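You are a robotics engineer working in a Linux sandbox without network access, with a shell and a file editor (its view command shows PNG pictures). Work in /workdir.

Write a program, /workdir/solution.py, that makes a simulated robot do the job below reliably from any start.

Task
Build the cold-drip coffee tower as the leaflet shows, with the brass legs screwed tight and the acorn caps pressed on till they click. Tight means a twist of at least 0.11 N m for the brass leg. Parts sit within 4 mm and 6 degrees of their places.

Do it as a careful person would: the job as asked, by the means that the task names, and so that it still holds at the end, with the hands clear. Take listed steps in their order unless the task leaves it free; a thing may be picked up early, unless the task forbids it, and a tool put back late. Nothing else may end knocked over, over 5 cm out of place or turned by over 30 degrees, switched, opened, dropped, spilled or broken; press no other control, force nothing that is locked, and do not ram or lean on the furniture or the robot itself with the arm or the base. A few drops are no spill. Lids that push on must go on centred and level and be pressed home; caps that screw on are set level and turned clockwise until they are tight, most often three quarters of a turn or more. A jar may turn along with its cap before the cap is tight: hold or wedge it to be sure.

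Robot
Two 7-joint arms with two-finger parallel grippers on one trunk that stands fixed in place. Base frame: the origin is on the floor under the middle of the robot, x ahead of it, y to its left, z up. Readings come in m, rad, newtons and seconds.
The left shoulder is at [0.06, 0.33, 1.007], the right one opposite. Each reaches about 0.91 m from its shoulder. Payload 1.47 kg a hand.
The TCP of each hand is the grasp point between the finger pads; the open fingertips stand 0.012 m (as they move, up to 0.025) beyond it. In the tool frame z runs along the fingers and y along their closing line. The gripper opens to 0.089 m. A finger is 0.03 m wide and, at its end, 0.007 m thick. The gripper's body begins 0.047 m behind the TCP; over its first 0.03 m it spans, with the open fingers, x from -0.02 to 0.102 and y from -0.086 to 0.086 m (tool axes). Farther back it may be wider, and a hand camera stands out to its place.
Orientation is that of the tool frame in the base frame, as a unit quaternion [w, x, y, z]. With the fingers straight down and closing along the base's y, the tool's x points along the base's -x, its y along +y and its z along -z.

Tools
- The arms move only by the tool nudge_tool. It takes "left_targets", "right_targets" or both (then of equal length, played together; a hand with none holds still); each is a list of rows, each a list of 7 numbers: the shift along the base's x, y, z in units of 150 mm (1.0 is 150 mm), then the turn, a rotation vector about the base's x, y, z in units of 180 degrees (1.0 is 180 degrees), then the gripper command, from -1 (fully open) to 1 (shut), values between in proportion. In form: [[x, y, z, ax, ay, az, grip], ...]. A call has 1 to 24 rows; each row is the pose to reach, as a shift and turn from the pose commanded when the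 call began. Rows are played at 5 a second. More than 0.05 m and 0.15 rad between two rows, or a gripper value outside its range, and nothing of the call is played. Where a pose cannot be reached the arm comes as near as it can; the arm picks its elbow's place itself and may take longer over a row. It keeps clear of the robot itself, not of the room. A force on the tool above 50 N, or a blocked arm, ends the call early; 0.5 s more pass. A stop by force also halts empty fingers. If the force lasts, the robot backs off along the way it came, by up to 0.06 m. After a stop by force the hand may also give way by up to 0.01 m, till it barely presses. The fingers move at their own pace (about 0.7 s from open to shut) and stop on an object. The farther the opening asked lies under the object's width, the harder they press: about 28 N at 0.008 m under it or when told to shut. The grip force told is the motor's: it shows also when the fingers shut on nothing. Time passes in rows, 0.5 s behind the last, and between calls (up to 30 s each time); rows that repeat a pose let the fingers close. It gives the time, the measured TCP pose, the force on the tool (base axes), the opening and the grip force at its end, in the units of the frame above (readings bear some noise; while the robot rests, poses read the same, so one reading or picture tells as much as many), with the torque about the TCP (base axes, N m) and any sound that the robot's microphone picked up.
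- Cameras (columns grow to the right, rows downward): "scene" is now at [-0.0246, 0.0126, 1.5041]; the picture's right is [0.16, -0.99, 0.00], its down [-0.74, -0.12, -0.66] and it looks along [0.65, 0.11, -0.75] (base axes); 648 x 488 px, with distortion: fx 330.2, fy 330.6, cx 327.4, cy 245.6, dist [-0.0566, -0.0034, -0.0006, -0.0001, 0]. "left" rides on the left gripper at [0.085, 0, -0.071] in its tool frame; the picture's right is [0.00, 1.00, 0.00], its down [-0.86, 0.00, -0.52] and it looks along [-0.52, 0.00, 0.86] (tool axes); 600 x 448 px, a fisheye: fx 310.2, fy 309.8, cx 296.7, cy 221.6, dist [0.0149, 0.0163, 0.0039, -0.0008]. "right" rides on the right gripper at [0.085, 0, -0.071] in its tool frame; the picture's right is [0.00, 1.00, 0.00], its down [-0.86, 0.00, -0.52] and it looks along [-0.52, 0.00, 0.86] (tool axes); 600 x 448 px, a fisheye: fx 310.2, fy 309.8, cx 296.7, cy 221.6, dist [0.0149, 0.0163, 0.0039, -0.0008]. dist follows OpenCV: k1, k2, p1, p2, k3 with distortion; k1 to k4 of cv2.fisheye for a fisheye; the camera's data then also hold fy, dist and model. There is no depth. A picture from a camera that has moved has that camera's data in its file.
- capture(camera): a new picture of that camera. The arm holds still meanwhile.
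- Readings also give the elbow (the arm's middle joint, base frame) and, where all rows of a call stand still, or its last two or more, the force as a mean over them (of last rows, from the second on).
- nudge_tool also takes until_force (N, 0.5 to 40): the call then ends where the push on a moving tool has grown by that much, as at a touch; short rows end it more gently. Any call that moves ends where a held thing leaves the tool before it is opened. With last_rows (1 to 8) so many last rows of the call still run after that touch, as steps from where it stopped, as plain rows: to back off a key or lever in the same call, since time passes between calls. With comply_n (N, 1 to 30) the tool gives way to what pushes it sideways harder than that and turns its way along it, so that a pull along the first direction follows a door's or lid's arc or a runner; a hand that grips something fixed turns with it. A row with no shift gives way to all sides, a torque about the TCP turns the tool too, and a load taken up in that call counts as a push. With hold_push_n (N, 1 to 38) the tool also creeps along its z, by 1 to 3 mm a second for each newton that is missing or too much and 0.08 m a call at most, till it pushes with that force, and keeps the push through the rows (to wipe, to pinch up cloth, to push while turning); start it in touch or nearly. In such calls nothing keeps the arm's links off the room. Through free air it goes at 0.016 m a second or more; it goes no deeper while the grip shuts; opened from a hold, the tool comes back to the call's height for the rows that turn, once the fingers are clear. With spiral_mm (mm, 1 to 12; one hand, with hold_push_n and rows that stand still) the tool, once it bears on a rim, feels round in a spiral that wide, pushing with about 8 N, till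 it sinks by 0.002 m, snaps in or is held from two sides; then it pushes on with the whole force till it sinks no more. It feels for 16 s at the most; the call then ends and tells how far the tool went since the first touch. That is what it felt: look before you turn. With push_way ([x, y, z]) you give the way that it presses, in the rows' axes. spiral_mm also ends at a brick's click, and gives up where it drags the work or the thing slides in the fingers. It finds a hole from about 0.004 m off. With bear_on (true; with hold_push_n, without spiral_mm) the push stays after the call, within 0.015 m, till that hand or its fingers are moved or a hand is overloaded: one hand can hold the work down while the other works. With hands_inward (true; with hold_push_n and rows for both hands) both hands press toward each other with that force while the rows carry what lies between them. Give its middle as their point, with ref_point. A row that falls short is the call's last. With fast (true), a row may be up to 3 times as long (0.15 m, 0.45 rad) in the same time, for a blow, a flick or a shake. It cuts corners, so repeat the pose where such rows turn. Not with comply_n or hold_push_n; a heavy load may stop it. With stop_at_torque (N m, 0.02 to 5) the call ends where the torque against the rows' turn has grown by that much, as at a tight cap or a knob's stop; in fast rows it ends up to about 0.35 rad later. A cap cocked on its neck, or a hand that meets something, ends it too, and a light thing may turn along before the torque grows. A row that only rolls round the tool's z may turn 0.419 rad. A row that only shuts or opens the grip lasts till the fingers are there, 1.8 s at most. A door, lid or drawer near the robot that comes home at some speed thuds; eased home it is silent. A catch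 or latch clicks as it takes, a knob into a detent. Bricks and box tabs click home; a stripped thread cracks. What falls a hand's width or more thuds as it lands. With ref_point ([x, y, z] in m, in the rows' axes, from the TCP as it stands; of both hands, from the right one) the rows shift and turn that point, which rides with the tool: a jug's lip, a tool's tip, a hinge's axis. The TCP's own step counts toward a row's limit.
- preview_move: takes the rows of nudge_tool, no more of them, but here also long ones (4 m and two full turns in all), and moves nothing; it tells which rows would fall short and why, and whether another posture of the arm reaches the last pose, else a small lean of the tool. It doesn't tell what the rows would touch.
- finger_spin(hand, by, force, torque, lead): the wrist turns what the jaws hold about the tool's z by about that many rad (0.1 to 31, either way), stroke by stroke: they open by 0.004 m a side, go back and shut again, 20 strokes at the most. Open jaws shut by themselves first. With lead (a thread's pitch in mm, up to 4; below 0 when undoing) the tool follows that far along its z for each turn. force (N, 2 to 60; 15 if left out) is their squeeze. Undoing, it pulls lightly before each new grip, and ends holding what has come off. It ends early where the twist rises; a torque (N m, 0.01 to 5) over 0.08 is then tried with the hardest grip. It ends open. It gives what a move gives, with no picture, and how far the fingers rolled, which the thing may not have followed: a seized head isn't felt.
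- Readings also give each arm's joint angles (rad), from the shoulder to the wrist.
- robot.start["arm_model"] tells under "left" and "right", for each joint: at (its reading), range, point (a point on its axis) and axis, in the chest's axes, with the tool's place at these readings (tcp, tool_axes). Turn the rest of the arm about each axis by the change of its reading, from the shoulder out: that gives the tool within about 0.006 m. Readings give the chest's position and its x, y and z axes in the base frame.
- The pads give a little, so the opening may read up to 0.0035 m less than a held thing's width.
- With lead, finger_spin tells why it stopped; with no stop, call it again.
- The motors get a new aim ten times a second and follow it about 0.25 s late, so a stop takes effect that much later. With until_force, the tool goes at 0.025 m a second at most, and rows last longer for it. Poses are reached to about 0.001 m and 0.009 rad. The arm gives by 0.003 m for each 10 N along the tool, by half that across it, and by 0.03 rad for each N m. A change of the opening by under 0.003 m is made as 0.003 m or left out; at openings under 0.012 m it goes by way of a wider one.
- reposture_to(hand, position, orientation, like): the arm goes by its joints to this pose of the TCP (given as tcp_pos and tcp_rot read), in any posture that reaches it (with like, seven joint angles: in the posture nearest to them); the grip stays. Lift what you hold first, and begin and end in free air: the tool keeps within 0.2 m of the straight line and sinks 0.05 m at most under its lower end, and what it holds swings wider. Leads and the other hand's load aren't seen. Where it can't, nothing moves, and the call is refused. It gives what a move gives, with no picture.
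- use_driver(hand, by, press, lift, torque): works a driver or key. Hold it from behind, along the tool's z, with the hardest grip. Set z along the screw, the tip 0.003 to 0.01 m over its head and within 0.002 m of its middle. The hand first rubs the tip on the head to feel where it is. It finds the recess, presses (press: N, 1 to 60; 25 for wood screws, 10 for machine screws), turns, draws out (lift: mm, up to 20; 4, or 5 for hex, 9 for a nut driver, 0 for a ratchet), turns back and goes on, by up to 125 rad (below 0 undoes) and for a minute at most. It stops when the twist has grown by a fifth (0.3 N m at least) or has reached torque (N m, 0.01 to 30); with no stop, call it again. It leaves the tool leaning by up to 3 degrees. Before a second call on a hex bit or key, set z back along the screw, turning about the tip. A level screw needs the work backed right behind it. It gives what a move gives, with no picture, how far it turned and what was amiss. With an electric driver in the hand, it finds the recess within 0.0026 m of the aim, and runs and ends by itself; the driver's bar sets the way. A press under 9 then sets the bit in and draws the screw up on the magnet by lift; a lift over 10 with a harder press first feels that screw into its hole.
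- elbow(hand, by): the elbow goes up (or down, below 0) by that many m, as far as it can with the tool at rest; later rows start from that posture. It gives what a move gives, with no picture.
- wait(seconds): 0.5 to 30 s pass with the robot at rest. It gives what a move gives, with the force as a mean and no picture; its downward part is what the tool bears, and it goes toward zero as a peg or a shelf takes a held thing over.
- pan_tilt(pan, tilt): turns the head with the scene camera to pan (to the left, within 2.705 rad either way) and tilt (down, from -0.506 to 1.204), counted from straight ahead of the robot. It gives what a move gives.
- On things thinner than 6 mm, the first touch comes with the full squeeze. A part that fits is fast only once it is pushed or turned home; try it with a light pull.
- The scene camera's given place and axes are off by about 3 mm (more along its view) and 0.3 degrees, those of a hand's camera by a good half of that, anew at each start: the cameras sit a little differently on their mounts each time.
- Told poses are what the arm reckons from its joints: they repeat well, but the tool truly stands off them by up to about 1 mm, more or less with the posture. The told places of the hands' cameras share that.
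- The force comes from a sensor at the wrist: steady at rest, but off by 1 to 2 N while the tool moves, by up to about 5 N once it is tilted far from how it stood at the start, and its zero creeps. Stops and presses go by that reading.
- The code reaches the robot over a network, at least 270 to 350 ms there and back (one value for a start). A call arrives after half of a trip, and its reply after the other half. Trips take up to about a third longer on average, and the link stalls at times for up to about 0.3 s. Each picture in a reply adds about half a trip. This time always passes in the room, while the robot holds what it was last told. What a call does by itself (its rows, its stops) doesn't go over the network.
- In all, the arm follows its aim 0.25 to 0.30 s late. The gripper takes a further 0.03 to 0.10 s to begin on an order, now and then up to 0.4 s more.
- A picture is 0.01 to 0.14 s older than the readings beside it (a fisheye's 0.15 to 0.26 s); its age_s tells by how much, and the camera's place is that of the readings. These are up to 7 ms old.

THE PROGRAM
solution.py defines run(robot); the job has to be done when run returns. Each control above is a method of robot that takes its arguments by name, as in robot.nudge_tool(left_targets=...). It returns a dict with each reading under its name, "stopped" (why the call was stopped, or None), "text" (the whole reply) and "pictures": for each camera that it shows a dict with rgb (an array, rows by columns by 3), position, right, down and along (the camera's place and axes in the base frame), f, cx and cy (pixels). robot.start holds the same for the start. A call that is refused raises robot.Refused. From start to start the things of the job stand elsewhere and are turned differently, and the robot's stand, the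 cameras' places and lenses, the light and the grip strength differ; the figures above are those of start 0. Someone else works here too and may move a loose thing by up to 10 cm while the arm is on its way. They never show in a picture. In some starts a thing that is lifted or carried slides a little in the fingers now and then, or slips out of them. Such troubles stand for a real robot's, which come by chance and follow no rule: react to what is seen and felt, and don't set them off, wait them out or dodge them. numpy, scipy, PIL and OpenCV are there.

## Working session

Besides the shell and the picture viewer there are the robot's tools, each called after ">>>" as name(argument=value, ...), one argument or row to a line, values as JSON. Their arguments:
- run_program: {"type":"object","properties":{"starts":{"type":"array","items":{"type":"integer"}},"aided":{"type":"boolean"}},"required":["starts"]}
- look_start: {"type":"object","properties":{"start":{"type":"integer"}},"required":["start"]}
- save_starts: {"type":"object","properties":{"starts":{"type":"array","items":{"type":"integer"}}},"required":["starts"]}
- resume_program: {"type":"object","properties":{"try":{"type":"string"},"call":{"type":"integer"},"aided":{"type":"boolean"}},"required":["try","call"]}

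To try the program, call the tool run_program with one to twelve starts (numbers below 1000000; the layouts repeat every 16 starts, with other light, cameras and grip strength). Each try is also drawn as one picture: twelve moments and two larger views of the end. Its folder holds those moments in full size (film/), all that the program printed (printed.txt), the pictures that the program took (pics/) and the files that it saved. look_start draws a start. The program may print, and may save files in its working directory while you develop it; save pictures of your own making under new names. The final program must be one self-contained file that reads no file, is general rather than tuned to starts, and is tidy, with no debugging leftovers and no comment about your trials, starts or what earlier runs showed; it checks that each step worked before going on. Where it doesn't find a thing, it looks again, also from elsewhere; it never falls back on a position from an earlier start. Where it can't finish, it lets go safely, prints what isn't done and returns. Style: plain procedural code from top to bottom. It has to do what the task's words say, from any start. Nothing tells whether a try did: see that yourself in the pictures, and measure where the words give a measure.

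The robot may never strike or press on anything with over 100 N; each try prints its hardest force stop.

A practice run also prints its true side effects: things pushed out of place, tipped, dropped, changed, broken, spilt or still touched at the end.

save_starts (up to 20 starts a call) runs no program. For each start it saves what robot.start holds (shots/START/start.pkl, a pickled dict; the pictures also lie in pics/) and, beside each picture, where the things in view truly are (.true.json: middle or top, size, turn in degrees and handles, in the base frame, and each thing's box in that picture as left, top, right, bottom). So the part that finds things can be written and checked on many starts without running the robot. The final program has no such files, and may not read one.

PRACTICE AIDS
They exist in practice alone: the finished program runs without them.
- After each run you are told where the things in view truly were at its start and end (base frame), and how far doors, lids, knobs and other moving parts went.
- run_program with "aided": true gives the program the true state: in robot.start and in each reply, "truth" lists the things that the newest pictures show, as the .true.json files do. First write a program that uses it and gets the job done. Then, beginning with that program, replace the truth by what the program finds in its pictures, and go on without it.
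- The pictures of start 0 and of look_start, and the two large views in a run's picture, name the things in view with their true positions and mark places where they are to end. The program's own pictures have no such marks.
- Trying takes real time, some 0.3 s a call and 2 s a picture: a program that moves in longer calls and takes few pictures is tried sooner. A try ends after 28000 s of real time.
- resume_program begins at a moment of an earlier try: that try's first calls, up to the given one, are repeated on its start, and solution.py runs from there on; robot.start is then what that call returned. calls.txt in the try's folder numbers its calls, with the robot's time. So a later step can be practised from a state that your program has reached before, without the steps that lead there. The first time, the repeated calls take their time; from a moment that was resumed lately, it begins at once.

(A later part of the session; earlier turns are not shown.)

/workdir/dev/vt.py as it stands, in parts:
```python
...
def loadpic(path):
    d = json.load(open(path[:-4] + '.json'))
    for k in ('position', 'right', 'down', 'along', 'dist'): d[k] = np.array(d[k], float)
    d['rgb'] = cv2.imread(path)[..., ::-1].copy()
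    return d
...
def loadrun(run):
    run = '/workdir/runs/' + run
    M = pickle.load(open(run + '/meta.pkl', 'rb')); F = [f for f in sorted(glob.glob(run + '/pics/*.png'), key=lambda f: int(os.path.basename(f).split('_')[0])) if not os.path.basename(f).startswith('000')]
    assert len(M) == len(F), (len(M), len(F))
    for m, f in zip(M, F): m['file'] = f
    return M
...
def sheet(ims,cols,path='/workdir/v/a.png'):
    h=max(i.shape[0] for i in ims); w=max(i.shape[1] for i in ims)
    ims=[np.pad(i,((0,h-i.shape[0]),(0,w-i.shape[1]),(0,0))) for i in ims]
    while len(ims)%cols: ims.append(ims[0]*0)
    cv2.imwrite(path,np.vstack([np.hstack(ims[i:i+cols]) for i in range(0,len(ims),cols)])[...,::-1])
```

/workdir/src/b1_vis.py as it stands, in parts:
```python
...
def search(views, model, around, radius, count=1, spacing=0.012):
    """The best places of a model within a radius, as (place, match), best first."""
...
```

>>> run_program(
  starts=[16,17,18,20,21,22,23,29],
  aided=true,
)

```text
start 16: the program ran to its end; ended at 1478 s after 565 calls; force stops 0; side effects: none; picture: runs/019_start16/film.png
truly, at the start (base frame, m): coffee tower base middle [0.63, 0.106, 0.77], turned -114.0 degrees; wide-hole shelf middle [0.526, 0.47, 0.785], turned -100.0 degrees; narrow-hole shelf middle [0.688, 0.442, 0.785], turned -100.0 degrees; black post middle [0.459, -0.145, 0.819], turned -76.0 degrees; black post middle [0.537, -0.125, 0.819], turned -76.0 degrees; black post middle [0.614, -0.106, 0.819], turned -76.0 degrees; black post middle [0.692, -0.086, 0.819], turned -76.0 degrees; cold brew carafe middle [0.508, -0.316, 0.801], turned -76.0 degrees; grounds cup middle [0.617, -0.299, 0.795], turned -76.0 degrees; stem filter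 middle [0.592, -0.227, 0.802], turned 55.0 degrees; drip tank middle [0.73, -0.257, 0.811], turned -76.0 degrees; drip tank lid middle [0.669, -0.168, 0.777], turned -76.0 degrees; brass leg middle [0.466, 0.343, 0.832], turned -100.0 degrees; brass leg middle [0.544, 0.329, 0.832], turned -100.0 degrees; brass leg middle [0.623, 0.315, 0.832], turned -100.0 degrees; brass leg middle [0.702, 0.302, 0.832], turned -100.0 degrees
truly, at the end (base frame, m): coffee tower base middle [0.501, 0.093, 0.77], turned -115.0 degrees; wide-hole shelf middle [0.501, 0.092, 0.895], turned 65.0 degrees; narrow-hole shelf middle [0.501, 0.093, 1.002], turned 65.0 degrees; black post middle [0.433, 0.06, 0.959], turned -58.0 degrees; black post middle [0.52, 0.02, 0.959], turned -80.0 degrees; black post middle [0.481, 0.165, 0.959], turned -38.0 degrees; black post middle [0.568, 0.126, 0.959], turned -60.0 degrees; cold brew carafe middle [0.5, 0.094, 0.819], turned -11.0 degrees; grounds cup middle [0.501, 0.093, 0.913], turned -13.0 degrees; stem filter middle [0.5, 0.094, 0.924], turned 86.0 degrees; drip tank middle [0.502, 0.093, 1.034], turned -38.0 degrees; drip tank lid middle [0.501, 0.094, 1.093], turned -50.0 degrees; brass leg middle [0.52, 0.02, 0.85], turned -137.0 degrees; brass leg middle [0.568, 0.125, 0.85], turned -123.0 degrees; brass leg middle [0.433, 0.06, 0.85], turned -136.0 degrees; brass leg middle [0.481, 0.165, 0.85], turned -118.0 degrees
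The tower is built.

start 17: the program ran to its end; ended at 897 s after 233 calls; force stops 0; side effects: dripper carafe is still touched; picture: runs/019_start17/film.png
truly, at the start (base frame, m): coffee tower base middle [0.716, 0.061, 0.77], turned 80.0 degrees; wide-hole shelf middle [0.614, 0.386, 0.785], turned -82.0 degrees; narrow-hole shelf middle [0.776, 0.408, 0.785], turned -82.0 degrees; black post middle [0.56, -0.18, 0.819], turned -82.0 degrees; black post middle [0.639, -0.168, 0.819], turned -82.0 degrees; black post middle [0.718, -0.156, 0.819], turned -82.0 degrees; black post middle [0.797, -0.145, 0.819], turned -82.0 degrees; cold brew carafe middle [0.591, -0.355, 0.801], turned -82.0 degrees; grounds cup middle [0.701, -0.349, 0.795], turned -82.0 degrees; stem filter middle [0.691, -0.258, 0.802], turned -101.0 degrees; drip tank middle [0.818, -0.318, 0.811], turned -82.0 degrees; drip tank lid middle [0.767, -0.224, 0.777], turned -82.0 degrees; brass leg middle [0.594, 0.247, 0.832], turned -82.0 degrees; brass leg middle [0.673, 0.257, 0.832], turned -82.0 degrees; brass leg middle [0.752, 0.268, 0.832], turned -82.0 degrees; brass leg middle [0.832, 0.278, 0.832], turned -82.0 degrees
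truly, at the end (base frame, m): coffee tower base middle [0.63, 0.028, 0.77], turned 81.0 degrees; wide-hole shelf middle [0.614, 0.386, 0.785], turned -82.0 degrees; narrow-hole shelf middle [0.776, 0.408, 0.785], turned -82.0 degrees; black post middle [0.56, -0.18, 0.819], turned -82.0 degrees; black post middle [0.639, -0.168, 0.819], turned -82.0 degrees; black post middle [0.718, -0.156, 0.819], turned -82.0 degrees; black post middle [0.797, -0.145, 0.819], turned -82.0 degrees; cold brew carafe middle [0.632, 0.03, 0.84], turned 3.0 degrees; grounds cup middle [0.701, -0.349, 0.795], turned -82.0 degrees; stem filter middle [0.691, -0.258, 0.802], turned -101.0 degrees; drip tank middle [0.818, -0.318, 0.811], turned -82.0 degrees; drip tank lid middle [0.767, -0.224, 0.777], turned -82.0 degrees; brass leg middle [0.668, -0.037, 0.85], turned -102.0 degrees; brass leg middle [0.686, 0.077, 0.85], turned -96.0 degrees; brass leg middle [0.573, -0.022, 0.85], turned -110.0 degrees; brass leg middle [0.591, 0.092, 0.85], turned -100.0 degrees
<run_path>.Unfinished: the carafe does not go onto its seat

start 18: the program ran to its end; ended at 1384 s after 553 calls; force stops 0; side effects: none; picture: runs/019_start18/film.png
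truly, at the start (base frame, m): coffee tower base middle [0.702, 0.135, 0.77], turned 109.0 degrees; wide-hole shelf middle [0.552, 0.441, 0.785], turned -83.0 degrees; narrow-hole shelf middle [0.715, 0.462, 0.785], turned -83.0 degrees; black post middle [0.529, -0.04, 0.819], turned -92.0 degrees; black post middle [0.609, -0.042, 0.819], turned -92.0 degrees; black post middle [0.689, -0.044, 0.819], turned -92.0 degrees; black post middle [0.769, -0.047, 0.819], turned -92.0 degrees; cold brew carafe middle [0.528, -0.218, 0.801], turned -92.0 degrees; grounds cup middle [0.638, -0.231, 0.795], turned -92.0 degrees; stem filter middle [0.586, -0.143, 0.802], turned -92.0 degrees; drip tank middle [0.758, -0.222, 0.811], turned -92.0 degrees; drip tank lid middle [0.725, -0.12, 0.777], turned -92.0 degrees; brass leg middle [0.532, 0.301, 0.832], turned -83.0 degrees; brass leg middle [0.611, 0.311, 0.832], turned -83.0 degrees; brass leg middle [0.691, 0.322, 0.832], turned -83.0 degrees; brass leg middle [0.77, 0.332, 0.832], turned -83.0 degrees
truly, at the end (base frame, m): coffee tower base middle [0.594, 0.131, 0.77], turned 112.0 degrees; wide-hole shelf middle [0.594, 0.13, 0.895], turned 112.0 degrees; narrow-hole shelf middle [0.594, 0.131, 1.002], turned 111.0 degrees; black post middle [0.57, 0.059, 0.959], turned -86.0 degrees; black post middle [0.528, 0.166, 0.959], turned -73.0 degrees; black post middle [0.66, 0.094, 0.959], turned -81.0 degrees; black post middle [0.618, 0.202, 0.959], turned -69.0 degrees; cold brew carafe middle [0.592, 0.13, 0.819], turned 4.0 degrees; grounds cup middle [0.594, 0.129, 0.913], turned -61.0 degrees; stem filter middle [0.592, 0.13, 0.924], turned -69.0 degrees; drip tank middle [0.595, 0.131, 1.034], turned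 -61.0 degrees; drip tank lid middle [0.595, 0.13, 1.093], turned -69.0 degrees; brass leg middle [0.66, 0.094, 0.85], turned -99.0 degrees; brass leg middle [0.571, 0.059, 0.85], turned -106.0 degrees; brass leg middle [0.617, 0.202, 0.85], turned -92.0 degrees; brass leg middle [0.528, 0.167, 0.85], turned -99.0 degrees
The tower is built.

start 20: the program ran to its end; ended at 927 s after 282 calls; force stops 0; side effects: dripper post4 is still touched; picture: runs/019_start20/film.png
truly, at the start (base frame, m): coffee tower base middle [0.702, 0.07, 0.77], turned 11.0 degrees; wide-hole shelf middle [0.611, 0.45, 0.785], turned -92.0 degrees; narrow-hole shelf middle [0.775, 0.443, 0.785], turned -92.0 degrees; black post middle [0.574, -0.12, 0.819], turned -86.0 degrees; black post middle [0.654, -0.114, 0.819], turned -86.0 degrees; black post middle [0.734, -0.108, 0.819], turned -86.0 degrees; black post middle [0.814, -0.103, 0.819], turned -86.0 degrees; cold brew carafe middle [0.592, -0.297, 0.801], turned -86.0 degrees; grounds cup middle [0.702, -0.299, 0.795], turned -86.0 degrees; stem filter middle [0.641, -0.217, 0.802], turned -86.0 degrees; drip tank middle [0.821, -0.278, 0.811], turned -86.0 degrees; drip tank lid middle [0.777, -0.18, 0.777], turned -86.0 degrees; brass leg middle [0.567, 0.316, 0.832], turned -92.0 degrees; brass leg middle [0.647, 0.312, 0.832], turned -92.0 degrees; brass leg middle [0.727, 0.309, 0.832], turned -92.0 degrees; brass leg middle [0.807, 0.306, 0.832], turned -92.0 degrees
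truly, at the end (base frame, m): coffee tower base middle [0.624, 0.095, 0.77], turned 12.0 degrees; wide-hole shelf middle [0.624, 0.094, 0.895], turned -168.0 degrees; narrow-hole shelf middle [0.775, 0.443, 0.785], turned -92.0 degrees; black post middle [0.574, -0.12, 0.819], turned -86.0 degrees; black post middle [0.654, -0.114, 0.819], turned -86.0 degrees; black post middle [0.734, -0.109, 0.819], turned -86.0 degrees; black post middle [0.64, 0.155, 1.059], turned -66.0 degrees; cold brew carafe middle [0.624, 0.093, 0.819], turned -75.0 degrees; grounds cup middle [0.626, 0.093, 0.913], turned -51.0 degrees; stem filter middle [0.626, 0.092, 0.924], turned -61.0 degrees; drip tank middle [0.821, -0.278, 0.811], turned -86.0 degrees; drip tank lid middle [0.777, -0.18, 0.777], turned -86.0 degrees; brass leg middle [0.691, 0.059, 0.85], turned -106.0 degrees; brass leg middle [0.672, 0.153, 0.85], turned -98.0 degrees; brass leg middle [0.577, 0.036, 0.85], turned -116.0 degrees; brass leg middle [0.558, 0.13, 0.85], turned -105.0 degrees
<run_path>.Unfinished: the seat of the black post cannot be seen

start 21: the program ran to its end; ended at 1416 s after 550 calls; force stops 0; side effects: none; picture: runs/019_start21/film.png
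truly, at the start (base frame, m): coffee tower base middle [0.633, 0.114, 0.77], turned -146.0 degrees; wide-hole shelf middle [0.525, 0.457, 0.785], turned -89.0 degrees; narrow-hole shelf middle [0.689, 0.46, 0.785], turned -89.0 degrees; black post middle [0.469, -0.091, 0.819], turned -84.0 degrees; black post middle [0.549, -0.083, 0.819], turned -84.0 degrees; black post middle [0.628, -0.074, 0.819], turned -84.0 degrees; black post middle [0.708, -0.065, 0.819], turned -84.0 degrees; cold brew carafe middle [0.494, -0.268, 0.801], turned -84.0 degrees; grounds cup middle [0.604, -0.266, 0.795], turned -84.0 degrees; stem filter middle [0.54, -0.186, 0.802], turned -84.0 degrees; drip tank middle [0.722, -0.24, 0.811], turned -84.0 degrees; drip tank lid middle [0.674, -0.143, 0.777], turned -84.0 degrees; brass leg middle [0.489, 0.32, 0.832], turned -89.0 degrees; brass leg middle [0.569, 0.321, 0.832], turned -89.0 degrees; brass leg middle [0.649, 0.323, 0.832], turned -89.0 degrees; brass leg middle [0.729, 0.324, 0.832], turned -89.0 degrees
truly, at the end (base frame, m): coffee tower base middle [0.538, 0.112, 0.77], turned -147.0 degrees; wide-hole shelf middle [0.539, 0.111, 0.895], turned -147.0 degrees; narrow-hole shelf middle [0.539, 0.112, 1.002], turned -147.0 degrees; black post middle [0.516, 0.039, 0.959], turned -74.0 degrees; black post middle [0.464, 0.12, 0.959], turned -73.0 degrees; black post middle [0.614, 0.103, 0.959], turned -69.0 degrees; black post middle [0.561, 0.184, 0.959], turned -60.0 degrees; cold brew carafe middle [0.539, 0.111, 0.819], turned -60.0 degrees; grounds cup middle [0.539, 0.11, 0.913], turned -48.0 degrees; stem filter middle [0.539, 0.11, 0.924], turned -59.0 degrees; drip tank middle [0.54, 0.111, 1.034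], turned -49.0 degrees; drip tank lid middle [0.54, 0.11, 1.093], turned -59.0 degrees; brass leg middle [0.613, 0.103, 0.85], turned -102.0 degrees; brass leg middle [0.516, 0.04, 0.85], turned -114.0 degrees; brass leg middle [0.561, 0.183, 0.85], turned -98.0 degrees; brass leg middle [0.464, 0.12, 0.85], turned -112.0 degrees
The tower is built.

start 22: the program ran to its end; ended at 1419 s after 551 calls; force stops 0; side effects: none; picture: runs/019_start22/film.png
truly, at the start (base frame, m): coffee tower base middle [0.662, 0.001, 0.77], turned 127.0 degrees; wide-hole shelf middle [0.492, 0.349, 0.785], turned -90.0 degrees; narrow-hole shelf middle [0.656, 0.35, 0.785], turned -90.0 degrees; black post middle [0.479, -0.214, 0.819], turned -88.0 degrees; black post middle [0.559, -0.211, 0.819], turned -88.0 degrees; black post middle [0.638, -0.207, 0.819], turned -88.0 degrees; black post middle [0.718, -0.204, 0.819], turned -88.0 degrees; cold brew carafe middle [0.491, -0.392, 0.801], turned -88.0 degrees; grounds cup middle [0.602, -0.397, 0.795], turned -88.0 degrees; stem filter middle [0.543, -0.313, 0.802], turned -88.0 degrees; drip tank middle [0.721, -0.379, 0.811], turned -88.0 degrees; drip tank lid middle [0.68, -0.28, 0.777], turned -88.0 degrees; brass leg middle [0.454, 0.212, 0.832], turned -90.0 degrees; brass leg middle [0.534, 0.213, 0.832], turned -90.0 degrees; brass leg middle [0.614, 0.213, 0.832], turned -90.0 degrees; brass leg middle [0.694, 0.214, 0.832], turned -90.0 degrees
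truly, at the end (base frame, m): coffee tower base middle [0.528, -0.005, 0.77], turned 131.0 degrees; wide-hole shelf middle [0.528, -0.005, 0.895], turned 131.0 degrees; narrow-hole shelf middle [0.528, -0.006, 1.002], turned -49.0 degrees; black post middle [0.454, 0.007, 0.959], turned -77.0 degrees; black post middle [0.53, -0.08, 0.959], turned -51.0 degrees; black post middle [0.527, 0.07, 0.959], turned -64.0 degrees; black post middle [0.602, -0.017, 0.959], turned -72.0 degrees; cold brew carafe middle [0.528, -0.006, 0.819], turned 48.0 degrees; grounds cup middle [0.528, -0.006, 0.913], turned -44.0 degrees; stem filter middle [0.528, -0.007, 0.924], turned -54.0 degrees; drip tank middle [0.528, -0.008, 1.034], turned -43.0 degrees; drip tank lid middle [0.528, -0.009, 1.093], turned -62.0 degrees; brass leg middle [0.602, -0.017, 0.85], turned -105.0 degrees; brass leg middle [0.529, -0.08, 0.85], turned -114.0 degrees; brass leg middle [0.526, 0.07, 0.85], turned -102.0 degrees; brass leg middle [0.454, 0.008, 0.85], turned -115.0 degrees
The tower is built.

start 23: the program ran to its end; ended at 1355 s after 535 calls; force stops 0; side effects: none; picture: runs/019_start23/film.png
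truly, at the start (base frame, m): coffee tower base middle [0.597, 0.105, 0.77], turned -146.0 degrees; wide-hole shelf middle [0.51, 0.446, 0.785], turned -79.0 degrees; narrow-hole shelf middle [0.671, 0.477, 0.785], turned -79.0 degrees; black post middle [0.474, -0.1, 0.819], turned -89.0 degrees; black post middle [0.554, -0.099, 0.819], turned -89.0 degrees; black post middle [0.634, -0.099, 0.819], turned -89.0 degrees; black post middle [0.714, -0.098, 0.819], turned -89.0 degrees; cold brew carafe middle [0.481, -0.278, 0.801], turned -89.0 degrees; grounds cup middle [0.591, -0.287, 0.795], turned -89.0 degrees; stem filter middle [0.535, -0.202, 0.802], turned -89.0 degrees; drip tank middle [0.711, -0.273, 0.811], turned -89.0 degrees; drip tank lid middle [0.673, -0.172, 0.777], turned -89.0 degrees; brass leg middle [0.498, 0.305, 0.832], turned -79.0 degrees; brass leg middle [0.577, 0.32, 0.832], turned -79.0 degrees; brass leg middle [0.655, 0.336, 0.832], turned -79.0 degrees; brass leg middle [0.734, 0.351, 0.832], turned -79.0 degrees
truly, at the end (base frame, m): coffee tower base middle [0.558, 0.102, 0.77], turned -146.0 degrees; wide-hole shelf middle [0.558, 0.101, 0.895], turned -146.0 degrees; narrow-hole shelf middle [0.558, 0.102, 1.002], turned -146.0 degrees; black post middle [0.537, 0.03, 0.959], turned -81.0 degrees; black post middle [0.483, 0.109, 0.959], turned -79.0 degrees; black post middle [0.633, 0.095, 0.959], turned -75.0 degrees; black post middle [0.579, 0.174, 0.959], turned -64.0 degrees; cold brew carafe middle [0.558, 0.102, 0.819], turned -67.0 degrees; grounds cup middle [0.558, 0.101, 0.913], turned -53.0 degrees; stem filter middle [0.557, 0.1, 0.924], turned -65.0 degrees; drip tank middle [0.558, 0.102, 1.034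], turned -54.0 degrees; drip tank lid middle [0.558, 0.102, 1.093], turned -63.0 degrees; brass leg middle [0.633, 0.095, 0.85], turned -93.0 degrees; brass leg middle [0.537, 0.03, 0.85], turned -109.0 degrees; brass leg middle [0.579, 0.175, 0.85], turned -90.0 degrees; brass leg middle [0.483, 0.109, 0.85], turned -106.0 degrees
The tower is built.

start 29: the program ran to its end; ended at 94 s after 43 calls; force stops 0; side effects: none; picture: runs/019_start29/film.png
truly, at the start (base frame, m): coffee tower base middle [0.652, 0.204, 0.77], turned -148.0 degrees; wide-hole shelf middle [0.593, 0.525, 0.785], turned -90.0 degrees; narrow-hole shelf middle [0.757, 0.526, 0.785], turned -90.0 degrees; black post middle [0.525, 0.01, 0.819], turned -90.0 degrees; black post middle [0.605, 0.01, 0.819], turned -90.0 degrees; black post middle [0.685, 0.01, 0.819], turned -90.0 degrees; black post middle [0.765, 0.01, 0.819], turned -90.0 degrees; cold brew carafe middle [0.53, -0.168, 0.801], turned -90.0 degrees; grounds cup middle [0.64, -0.178, 0.795], turned -90.0 degrees; stem filter middle [0.585, -0.092, 0.802], turned -90.0 degrees; drip tank middle [0.76, -0.165, 0.811], turned -90.0 degrees; drip tank lid middle [0.723, -0.064, 0.777], turned -90.0 degrees; brass leg middle [0.556, 0.389, 0.832], turned -90.0 degrees; brass leg middle [0.636, 0.39, 0.832], turned -90.0 degrees; brass leg middle [0.716, 0.39, 0.832], turned -90.0 degrees; brass leg middle [0.796, 0.39, 0.832], turned -90.0 degrees
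truly, at the end (base frame, m): coffee tower base middle [0.611, 0.205, 0.77], turned -150.0 degrees; wide-hole shelf middle [0.593, 0.525, 0.785], turned -90.0 degrees; narrow-hole shelf middle [0.757, 0.526, 0.785], turned -90.0 degrees; black post middle [0.525, 0.01, 0.819], turned -90.0 degrees; black post middle [0.605, 0.01, 0.819], turned -90.0 degrees; black post middle [0.685, 0.01, 0.819], turned -90.0 degrees; black post middle [0.765, 0.01, 0.819], turned -90.0 degrees; cold brew carafe middle [0.53, -0.168, 0.801], turned -90.0 degrees; grounds cup middle [0.64, -0.178, 0.795], turned -90.0 degrees; stem filter middle [0.585, -0.092, 0.802], turned -90.0 degrees; drip tank middle [0.76, -0.165, 0.811], turned -90.0 degrees; drip tank lid middle [0.723, -0.064, 0.777], turned -90.0 degrees; brass leg middle [0.556, 0.389, 0.832], turned -90.0 degrees; brass leg middle [0.636, 0.39, 0.832], turned -90.0 degrees; brass leg middle [0.716, 0.39, 0.832], turned -90.0 degrees; brass leg middle [0.796, 0.39, 0.832], turned -90.0 degrees
<run_path>.Unfinished: not all parts can be found
```

```bash
cd /workdir; echo 17; sed -n '/set_carafe/,$p' runs/019_start17/log.txt | grep -v capture | cut -c1-330 | sed -n '1,32p'; echo 20; sed -n '/ost4/,$p' runs/019_start20/log.txt | grep -E "^ +>" | cut -c1-200; echo 29; tail -22 runs/019_start29/log.txt | head -8 | cut -c1-200
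```

```text
17
     > ===== set_carafe call 189
     > plan carafe 0.2382 take [ 0.5917 -0.354   0.847  -0.045   0.05  ] put [0.6293 0.0282 0.865  1.3616 0.05  ] turns 0 0.8
 190  783.8 r 591.8 -354.2 883.8 F[-0.2, -0.1, 0.4] Tz-0.01 gap74.1 J6,7 [0.9, 0.2]   
     > sighted carafe [-0.0137 -0.084   0.      0.    ] 0.687 TRUE-est -0.7 -1.0 z0.0 tilt 0
 192  785.8 r 591.8 -354.2 883.9 F[-0.2, 0.0, 0.5] Tz-0.01 gap74.1 J6,7 [0.9, 0.2]   
 193  788.2 r 591.7 -353.5 846.8 F[-0.2, 0.2, 0.3] Tz-0.02 gap74.1 J6,7 [0.8, 0.3] {'until_force': 3}  
 194  789.5 r 591.7 -353.6 847.2 F[-0.2, 0.1, 0.4] Tz-0.02 gap74.1 J6,7 [0.8, 0.3]   
     > sighted carafe [-0.0804 -0.0911  0.      0.    ] 0.5056 TRUE-est -0.6 -0.9 z0.0 tilt 0
 196  791.5 r 591.7 -353.6 847.2 F[-0.3, 0.1, 0.4] Tz-0.02 gap74.1 J6,7 [0.8, 0.3]   
 197  793.5 r 591.8 -353.6 847.3 F[-0.1, 0.1, 0.3] Tz-0.02 gap50.4 J6,7 [0.8, 0.3]   
     > hold carafe [-1.3468  1.1448] [-3.4861  0.    ] 0.535 TRUE-est -0.6 0.6 z0.0 tilt 0
 199  796.4 r 591.3 -354.0 886.5 F[0.1, -0.1, -0.8] Tz-0.01 gap50.4 J6,7 [0.9, 0.2]   
     > hold carafe [2.5097 1.8667] [-0.997  0.   ] 0.4968 TRUE-est 0.9 0.0 z-8.2 tilt 2
 201  801.4 r 616.4 -31.6 1021.8 F[0.0, -0.2, -0.5] Tz-0.02 gap50.4 J6,7 [1.5, -0.6]   
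     > tower base [ 0.4093  1.3569  0.     -2.6341] 0.6092 TRUE-est 0.3 -1.5 z0.0 tilt 0 yaw -0.1
 203  804.2 r 630.3 29.5 888.4 F[-0.2, -0.6, 0.2] Tz-0.01 gap50.4 J6,7 [1.3, -0.5]   
 204  805.5 r 630.0 29.3 878.2 F[-0.1, -0.2, -0.3] Tz-0.02 gap50.4 J6,7 [1.3, -0.5] {'until_force': 4}  
 205  806.9 r 630.0 29.5 878.6 F[-0.1, 0.0, -0.3] Tz-0.02 gap50.4 J6,7 [1.3, -0.5]   
     > hold carafe [5.9789 0.1838] [6.4581 0.    ] 0.4303 TRUE-est 0.7 0.1 z-8.3 tilt 2
 207  808.9 r 630.0 29.5 878.6 F[-0.2, 0.0, -0.2] Tz-0.02 gap50.4 J6,7 [1.3, -0.5]   
 208  810.5 r 630.2 29.6 876.0 F[0.2, 0.1, 0.5] Tz-0.02 gap50.4 J6,7 [1.3, -0.5] {'until_force': 4} row 4 (right hand): TOUCH 
     > over seat [ 0.4634 -0.0986 10.7   ]
 209  828.0 r 629.7 26.1 872.4 F[0.1, 0.7, 8.0] Tz0.0 gap50.4 J6,7 [1.3, -0.5] {'hold_push_n': 8, 'spiral_mm': 4}  ['the right tool went since the first touch: [-0.0006, -0.0037, -0.0037]']
 210  829.6 r 629.9 26.6 871.9 F[1.2, 1.5, 0.8] Tz-0.03 gap50.4 J6,7 [1.3, -0.5] {'until_force': 4} row 4 (right hand): TOUCH 
     > after spiral [ 0.1634 -3.0986  6.6   ]
 211  831.5 r 628.2 24.5 891.6 F[-0.1, -0.5, -0.6] Tz-0.03 gap50.4 J6,7 [1.3, -0.5]   
 212  834.1 r 615.3 -31.8 1021.9 F[-0.1, 0.0, -0.7] Tz-0.03 gap50.4 J6,7 [1.5, -0.6]   
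     > tower base [-0.1851  0.0717  0.     -0.2441] 0.5967 TRUE-est 0.5 -1.6 z0.0 tilt 0 yaw -0.1
 214  836.9 r 629.4 30.6 887.8 F[-0.4, 0.0, -0.5] Tz-0.03 gap50.4 J6,7 [1.3, -0.5]   
 215  838.1 r 629.5 29.4 877.7 F[0.1, 0.0, -0.2] Tz-0.03 gap50.4 J6,7 [1.3, -0.5] {'until_force': 4}  
 216  839.5 r 629.5 29.5 878.2 F[0.2, -0.1, -0.3] Tz-0.02 gap50.4 J6,7 [1.3, -0.5]   
     > hold carafe [5.4452 0.4532] [4.6765 0.    ] 0.5185 TRUE-est 0.6 0.6 z-7.9 tilt 2
20
     > ===== ost4 call 265
     > plan black post 0.5 take [ 0.8146 -0.1044  0.8451  0.2905  0.5   ] put [0.6734 0.1511 0.9851 0.6651 0.5   ] turns 0 0
     > sighted black post [-0.4199  0.1863  0.      0.    ] 0.7783 TRUE-est -0.1 1.2 z0.0 tilt 0
     > sighted black post [0.2067 0.0828 0.     0.    ] 0.6284 TRUE-est -0.4 1.2 z0.0 tilt 0
     > hold black post [-0.1961 -1.8527] [-0.478  0.   ] 0.3655 TRUE-est -0.3 0.3 z0.0 tilt 1
     > hold black post [-0.4337 -1.9976] [-0.6263  0.    ] 0.378 TRUE-est -0.5 -0.3 z0.0 tilt 1
     > tower wide-hole shelf [ 40.2032  50.6602   0.     469.891 ] 0.1637 TRUE-est -42.3 -49.3 z0.0 tilt 0 yaw -26.3
     > tower wide-hole shelf [ 57.0142  15.3885   0.     189.5728] 0.1578 TRUE-est -59.1 -14.0 z0.0 tilt 0 yaw -10.3
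     > tower wide-hole shelf [ 47.2546  20.8573   0.     164.5412] 0.1729 TRUE-est -49.3 -19.5 z0.0 tilt 0 yaw -8.8
29
  36   80.6 l 590.2 501.4 1000.2 F[0.6, -0.6, -1.1] Tz0.02 gap88.8 J6,7 [0.8, -0.1]   
  37 capture left #12
  38   87.1 l 590.2 592.0 999.7 F[0.7, -0.7, -1.1] Tz0.03 gap88.8 J6,7 [0.9, -0.2]   
  39 capture left #13
  40   90.2 l 739.7 592.0 1000.0 F[0.7, -0.6, -1.2] Tz0.03 gap88.8 J6,7 [1.2, -0.2]   
  41 capture left #14
  42   93.8 l 689.5 412.1 999.9 F[0.5, -0.6, -0.8] Tz0.02 gap88.8 J6,7 [0.9, -0.2]   
  43 capture left #15
```

```bash
cd /workdir; cat > dev/odd.py <<'E'
import sys,re,glob
for f in sorted(glob.glob(f'/workdir/runs/{sys.argv[1]}*/log.txt')):
    print('##',f.split('/')[-2]); sec=''
    for l in open(f):
        l=l.rstrip(); odd=False
        if '=====' in l: sec=l.split()[2]; continue
        m=re.search(r'TRUE-est (\S+) (\S+) z(\S+) tilt (\S+)',l)
        if '> hold' in l and m and (abs(float(m[3]))>1.5 or float(m[4])>1): odd=True
        if '> seated' in l and m and (abs(float(m[3]))>1.5 and 'cap' not in l or float(m[4])>1): odd=True
        if any(k in l for k in('hunt','SLIP','spiral','heard','blocked','reach','Unfinished:','left the tool','Error','NOTE')) and "heard: snap']" not in l and 'hunt base' not in l: odd=True
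        m=re.search(r'> (sighted|tower|seated) .*\] (\S+)',l)
        if m and float(m[2])<float(sys.argv[2] if len(sys.argv)>2 else 0.42): odd=True
        if odd: print(sec,re.sub(r' +',' ',l)[:230])
E
python3 dev/odd.py 019 | grep -v -E "^set_carafe.*(spiral)" | cut -c1-200
```

```text
## 019_start16
set_carafe  > hold carafe [1.2252 0.8644] [3.9234 0. ] 0.8171 TRUE-est 1.6 0.3 z3.0 tilt 0
lay_wide_shelf  > hold wide-hole shelf [-0.2279 0.1245] [-0.7766 -1.3815] 0.7321 TRUE-est -0.6 -0.5 z-2.1 tilt 0 yaw 0.1
ost4  280 948.1 r 565.9 123.4 982.5 F[0.5, 10.4, 5.9] Tz0.06 gap17.7 J6,7 [1.1, 0.1] {'hold_push_n': 8, 'spiral_mm': 4} ['the right tool went since the first touch: [0.0013, -0.0049, -0.0003]']
ost4  > after spiral [ 1.0868 -4.8838 -0.5 ]
ost3  303 989.2 r 480.2 165.4 981.6 F[-0.2, -0.6, -0.3] Tz-0.01 gap17.7 J6,7 [1.4, -0.1] {'hold_push_n': 8, 'spiral_mm': 4} row 3 (right hand): it sank and bears again, or is held from two sides ['the
ost3  > after spiral [ 0.2321 -1.0015 0.3 ]
ost2  326 1044.0 r 517.8 19.4 981.4 F[3.3, -0.4, 5.0] Tz-0.02 gap17.7 J6,7 [1.2, 0.3] {'hold_push_n': 8, 'spiral_mm': 4} ['the right tool went since the first touch: [-0.0025, -0.0018, -0.0001]']
ost2  > after spiral [-2.5522 -1.9835 0.1 ]
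ost1  349 1083.3 r 432.3 59.5 982.3 F[0.3, -0.6, 0.2] Tz-0.02 gap17.7 J6,7 [1.2, 0.1] {'hold_push_n': 8, 'spiral_mm': 4} row 3 (right hand): it sank and bears again, or is held from two sides ['the ri
ost1  > after spiral [-1.2252 0.6177 1.3 ]
cap4  > sighted acorn cap [-7.1317 -8.013 0. 0. ] 0.01796
cap4  > hunt acorn cap [(array([ 0.5676, -0.1133, 0.761 , 0. ]), 0.9132826961534465), (array([ 0.5667, -0.1127, 0.755 , 0. ]), 0.8983952893237948)]
cap4  > hunt acorn cap [(array([ 0.5675, -0.1136, 0.761 , 0. ]), 0.8552465150815173), (array([ 0.5673, -0.1129, 0.755 , 0. ]), 0.7678045562748564)]
set_lid  538 1430.5 r 668.2 -169.0 844.8 F[0.6, -0.5, 0.0] Tz-0.02 gap0.0 J6,7 [0.7, 0.1] row 6 (right hand): the held thing left the tool
set_lid  > SLIPPED
set_lid  > hunt lid [(array([ 0.6656, -0.1688, 0.761 , 0. ]), 0.8180636391620016), (array([ 0.6642, -0.1697, 0.755 , 0. ]), 0.7578569730691808)]
set_lid  > hunt lid [(array([ 0.6657, -0.1687, 0.761 , 0. ]), 0.8347981746453311), (array([ 0.6663, -0.1709, 0.755 , 0. ]), 0.7760258589621066)]
## 019_start17
set_carafe  > hold carafe [2.5097 1.8667] [-0.997 0. ] 0.4968 TRUE-est 0.9 0.0 z-8.2 tilt 2
set_carafe  > hold carafe [5.9789 0.1838] [6.4581 0. ] 0.4303 TRUE-est 0.7 0.1 z-8.3 tilt 2
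set_carafe  > hold carafe [5.4452 0.4532] [4.6765 0. ] 0.5185 TRUE-est 0.6 0.6 z-7.9 tilt 2
set_carafe  > hold carafe [5.5044 0.275 ] [4.6673 0. ] 0.5466 TRUE-est 0.5 0.7 z-6.8 tilt 2
set_carafe <run_path>.Unfinished: the carafe does not go onto its seat
## 019_start18
cap4  > sighted acorn cap [9.0135 1.4678 0. 0. ] 0.05143
cap4  > hunt acorn cap [(array([ 0.5735, -0.1581, 0.761 , 0. ]), 0.8493460122403534), (array([ 0.5717, -0.1586, 0.755 , 0. ]), 0.833128890390226)]
cap4  > hunt acorn cap [(array([ 0.5738, -0.1581, 0.761 , 0. ]), 0.8324373361266659), (array([ 0.5724, -0.1587, 0.755 , 0. ]), 0.7998820440635694)]
## 019_start20
set_filter  > hold stem filter [-1.38 -0.0959] [-2.1375 0. ] 0.5666 TRUE-est -0.3 1.1 z0.0 tilt 2
set_filter  > hold stem filter [-1.7916 0.244 ] [-3.4629 0. ] 0.5176 TRUE-est -0.6 1.0 z-0.1 tilt 2
set_filter  > hold stem filter [ 0.4821 -2.0735] [1.9515 0. ] 0.586 TRUE-est -0.7 0.7 z0.1 tilt 2
ost4  > tower wide-hole shelf [ 40.2032 50.6602 0. 469.891 ] 0.1637 TRUE-est -42.3 -49.3 z0.0 tilt 0 yaw -26.3
ost4  > tower wide-hole shelf [ 57.0142 15.3885 0. 189.5728] 0.1578 TRUE-est -59.1 -14.0 z0.0 tilt 0 yaw -10.3
ost4  > tower wide-hole shelf [ 47.2546 20.8573 0. 164.5412] 0.1729 TRUE-est -49.3 -19.5 z0.0 tilt 0 yaw -8.8
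ost4 <run_path>.Unfinished: the seat of the black post cannot be seen
## 019_start21
ost4  284 942.5 r 560.4 182.2 983.9 F[0.6, 0.7, 0.4] Tz-0.03 gap17.2 J6,7 [1.1, 0.1] {'hold_push_n': 8, 'spiral_mm': 4} row 3 (right hand): it sank and bears again, or is held from two sides ['the rig
ost4  > after spiral [-0.2229 -0.0801 0.2 ]
ost3  307 981.6 r 612.8 101.8 983.3 F[0.9, 0.8, -0.2] Tz-0.03 gap17.6 J6,7 [1.2, 0.1] {'hold_push_n': 8, 'spiral_mm': 4} row 3 (right hand): it sank and bears again, or is held from two sides ['the ri
ost3  > after spiral [-0.5115 -0.1798 0.2 ]
ost2  330 1021.5 r 463.3 120.4 980.9 F[1.0, 0.6, 0.7] Tz-0.01 gap17.6 J6,7 [1.3, 0.3] {'hold_push_n': 8, 'spiral_mm': 4} row 3 (right hand): it sank and bears again, or is held from two sides ['the ri
ost2  > after spiral [0.1034 0.3335 0.3 ]
cap1  > tower narrow-hole shelf [-0.7973 -0.201 0. 8.3519] 0.3888 TRUE-est 0.6 0.9 z0.0 tilt 0 yaw 0.0
## 019_start22
ost4  280 934.3 r 602.6 -18.6 981.2 F[3.2, 9.2, 6.9] Tz-0.01 gap17.5 J6,7 [1.5, 0.3] {'hold_push_n': 8, 'spiral_mm': 4} ['the right tool went since the first touch: [0.0019, 0.0006, -0.0002]']
ost4  > after spiral [2.463 1.6017 0. ]
ost3  303 977.4 r 527.0 71.5 982.4 F[0.5, 0.1, 0.5] Tz0.0 gap17.5 J6,7 [1.5, 0.3] {'hold_push_n': 8, 'spiral_mm': 4} row 3 (right hand): it sank and bears again, or is held from two sides ['the right 
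ost3  > after spiral [-1.4779 3.4689 1.3 ]
set_tank  > hold drip tank [-1.5283 -0.9303] [-0.6647 0. ] 0.6002 TRUE-est -1.7 -0.1 z-4.8 tilt 1
set_lid  524 1371.2 r 680.2 -280.1 836.7 F[0.1, 0.1, 0.1] Tz0.01 gap0.0 J6,7 [1.1, 0.3] row 5 (right hand): the held thing left the tool
set_lid  > SLIPPED
set_lid  > hunt lid [(array([ 0.6783, -0.2827, 0.761 , 0. ]), 0.7615270649166014), (array([ 0.6766, -0.2832, 0.755 , 0. ]), 0.7526351886681039)]
set_lid  > hunt lid [(array([ 0.6782, -0.2832, 0.761 , 0. ]), 0.8053602475783036), (array([ 0.678 , -0.2848, 0.755 , 0. ]), 0.718625960101801)]
## 019_start23
## 019_start29
find_parts <run_path>.Unfinished: not all parts can be found
```

```bash
cd /workdir; for s in 16 18 21 22 23; do echo "# $s"; sed -n '/ost4/,/lay_narrow/p' runs/019_start$s/log.txt | awk '/> plan/{p=$0} /> hold/{h=$0} /> tower/{t=$0} /> pin/{q=$0} /TOUCH/{f=$0} /over seat/{print p; print t; print q; print h; print f; print $0}' | sed -E 's/ +/ /g; s/.*> plan.* put/put/; s/> tower wide-hole shelf \[[^]]*\]/tower/; s/> hold black post/hold/; s/.*(F\[[^]]*\]).*/\1/; s/ turns.*//; s/tilt 0//' | paste -sd'      \n' | paste -s -d' ' | sed 's/put/\nput/g' | cut -c1-260; done
```

```text
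# 16

put [0.5654 0.1283 0.983 0.7366 0.15 ]  tower 0.5962 TRUE-est 1.3 0.7 z0.0  yaw -0.3  > pin [-0.1991 -0.0251] 0.4617  hold [-0.9401 0.6178] [-0.9548 0. ] 0.2181 TRUE-est 1.9 0.9 z0.3  F[-0.2, -1.0, -0.8]  > over seat [-0.1132 -0.1838 17.5 ] 
put [0.477 0.1667 0.981 1.0725 0. ]  tower 0.5866 TRUE-est 0.9 1.0 z0.0  yaw 0.1  > pin [-0.1544 0.5906] 0.4143  hold [0.1927 0.8351] [-0.2766 0. ] 0.1321 TRUE-est 1.9 -0.2 z-0.1  F[0.0, -0.7, -0.3]  > over seat [-0.3679 0.0985 18.9 ] 
put [0.5203 0.0205 0.981 0.4508 0. ]  tower 0.6272 TRUE-est 0.9 0.3 z0.0  yaw -0.2  > pin [-0.705 -0.0753] 0.5866  hold [0.0468 0.0961] [0.5626 0. ] 0.1134 TRUE-est 1.6 0.7 z-0.4  F[-0.1, -0.7, -0.5]  > over seat [-0.0522 -0.2835 17.3 ] 
put [0.4328 0.06 0.981 0.808 0. ]  tower 0.4986 TRUE-est 0.3 0.5 z0.0  yaw -1.6  > pin [-0.2141 0.446 ] 0.3862  hold [0.0087 0.5419] [-1.1113 0. ] 0.1664 TRUE-est 1.8 -0.3 z-1.2  F[-0.3, -0.5, -0.1]  > over seat [-0.3252 0.4177 19.4 ]
# 18

put [0.6158 0.2006 0.985 0.7622 0.45 ]  tower 0.4313 TRUE-est 0.7 1.1 z0.0  yaw 0.2  > pin [0.4657 0.4343] 0.6445  hold [ 0.078 -0.6365] [0.9271 0. ] 0.2714 TRUE-est 1.3 0.4 z-0.3  F[0.4, -0.1, 0.8]  > over seat [-0.0842 -0.1301 0.1 ] 
put [0.6594 0.0928 0.9843 0.6144 0.3 ]  tower 0.6138 TRUE-est 1.0 1.0 z0.0  yaw 0.3  > pin [0.423 0.1156] 0.71  hold [ 0.6754 -1.2175] [1.4751 0. ] 0.3347 TRUE-est 0.9 0.2 z0.4  F[0.4, 0.2, 0.7]  > over seat [-0.2697 -0.0366 -0. ] 
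put [0.5269 0.1651 0.983 0.8147 0.15 ]  tower 0.5376 TRUE-est 0.6 0.9 z0.0  yaw 0.3  > pin [0.2769 0.3258] 0.7288  hold [-0.7301 -0.9724] [-0.6037 0. ] 0.2248 TRUE-est 0.3 -0.1 z-0.4 tilt 1 F[0.5, 0.5, 0.9]  > over seat [0.1646 0.4 0.3 ] 
put [0.5702 0.0575 0.981 0.6495 0. ]  tower 0.5354 TRUE-est 1.1 0.8 z0.0  yaw 0.6  > pin [0.0712 0.0842] 0.3416  hold [-0.6547 -0.7902] [0.3565 0. ] 0.2201 TRUE-est 1.0 0.4 z0.5  F[0.3, -0.2, 0.6]  > over seat [-0.0676 -0.0329 -0.1 ]
# 21

put [0.5605 0.1817 0.9839 0.7965 0.25 ]  tower 0.556 TRUE-est 0.5 1.5 z0.0  yaw -0.6  > pin [0.3794 0.7178] 0.7518  hold [-0.3112 -0.9674] [-0.7951 0. ] 0.165 TRUE-est 1.7 -0.7 z-0.3  F[0.4, 0.4, -0.5]  > over seat [-0.1229 -0.0801 17.7 ] 
put [0.6134 0.1016 0.9835 0.6624 0.2 ]  tower 0.6333 TRUE-est 0.9 1.4 z0.0  yaw -0.5  > pin [-0.1101 0.0453] 0.7847  hold [-0.41 -0.4421] [0.071 0. ] 0.1618 TRUE-est 1.5 0.0 z-0.6  F[0.6, 0.5, -0.5]  > over seat [-0.5115 0.4202 17.6 ] 
put [0.4633 0.1176 0.981 0.6374 0. ]  tower 0.4882 TRUE-est 0.5 0.2 z0.0  yaw -0.2  > pin [-0.8881 0.6012] 0.6548  hold [-0.6493 -0.7247] [-0.3286 0. ] 0.1876 TRUE-est 1.7 -0.1 z0.0  F[0.7, 0.4, -0.2]  > over seat [-0.0966 0.0335 17.4 ] 
put [0.5163 0.0389 0.981 0.6798 0. ]  tower 0.5063 TRUE-est 0.3 0.9 z0.0  yaw 0.6  > pin [-0.4413 -0.3379] 0.4163  hold [-1.1066 -0.4574] [-0.3259 0. ] 0.2012 TRUE-est 1.1 0.3 z0.1  F[0.9, 1.5, 0.6]  > over seat [0.0587 0.5181 0.5 ]
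# 22

put [ 0.6009 -0.0204 0.981 0.5198 0. ]  tower 0.6196 TRUE-est 0.2 1.2 z0.0  yaw 0.7  > pin [-0.8738 0.2902] 0.4965  hold [-0.169 -0.7411] [0.8761 0. ] 0.2254 TRUE-est -0.4 -0.7 z0.1 tilt 1 F[0.9, 0.2, 0.3]  > over seat [-0.137 1.2017 18.2 ] 
put [0.5272 0.0691 0.981 0.7069 0. ]  tower 0.5494 TRUE-est 0.4 2.4 z0.0  yaw 2.2  > pin [-0.3522 0.0673] 0.09511  hold [-0.4713 -0.7932] [-0.0358 0. ] 0.2452 TRUE-est 0.1 -0.7 z-1.3 tilt 1 F[0.5, 0.1, 0.5]  > over seat [ 0.1221 0.3689 21.2 ] 
put [ 0.5265 -0.0827 0.981 0.8875 0. ]  tower 0.4797 TRUE-est -0.4 2.0 z0.0  yaw 0.9  > pin [ 0.3819 -0.0967] 0.5342  hold [-0.6917 -0.4025] [0.777 0. ] 0.1658 TRUE-est -0.0 0.3 z0.0 tilt 1 F[0.9, 1.0, 0.6]  > over seat [-0.1863 0.4392 0.5 ] 
put [0.4544 0.0065 0.981 0.5064 0. ]  tower 0.4215 TRUE-est -0.8 3.4 z0.0  yaw 0.8  > pin [-0.9069 -0.1196] 0.5022  hold [-0.3203 -0.6411] [0.9367 0. ] 0.1776 TRUE-est 0.7 1.1 z-1.4  F[-0.2, 0.8, 0.6]  > over seat [-0.1726 0.8206 1.6 ]
# 23

put [0.5784 0.1729 0.9843 0.7702 0.3 ]  tower 0.5585 TRUE-est 1.0 0.7 z0.0  yaw -0.0  > pin [-0.0822 -0.0376] 0.5366  hold [-0.1409 0.3416] [-0.345 0. ] 0.1873 TRUE-est 1.6 0.2 z-0.2  F[0.3, 1.5, 0.8]  > over seat [-0.3558 0.6025 0.2 ] 
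put [0.6319 0.093 0.9839 0.6369 0.25 ]  tower 0.6437 TRUE-est 1.3 0.3 z0.0  yaw 0.0  > pin [0.8494 0.9152] 0.8374  hold [-0.0702 0.2786] [0.119 0. ] 0.1115 TRUE-est 1.1 0.5 z-0.1  F[-0.2, 0.6, 0.8]  > over seat [-0.4338 0.1028 0.3 ] 
put [0.4818 0.1081 0.981 0.6044 0. ]  tower 0.4532 TRUE-est 0.5 0.6 z0.0  yaw 0.1  > pin [-0.8839 0.4314] 0.3967  hold [ 0.7636 -0.1263] [0.378 0. ] 0.1737 TRUE-est 1.6 -0.5 z-0.3  F[0.1, 0.4, 0.2]  > over seat [0.3962 0.0224 0. ] 
put [0.5361 0.0282 0.981 0.645 0. ]  tower 0.5287 TRUE-est 0.8 0.7 z0.0  yaw 0.4  > pin [-0.0965 0.3385] 0.3824  hold [-0.1192 0.09 ] [0.2009 0. ] 0.1703 TRUE-est 1.7 0.1 z0.4  F[0.3, 0.4, 0.2]  > over seat [0.2349 0.1746 0. ]
```

```bash
cd /workdir; cat > /tmp/t.py <<'E'
exec(open('/workdir/dev/vt.py').read())
M=loadrun('019_start20')
ims=[loadpic(m['file'])['rgb'] for m in M[-3:]]
M2=loadrun('019_start29')
ims.append(loadpic(M2[-6]['file'])['rgb'])
sheet(ims,2)
E
python3 /tmp/t.py
```

```text
(no output)
```

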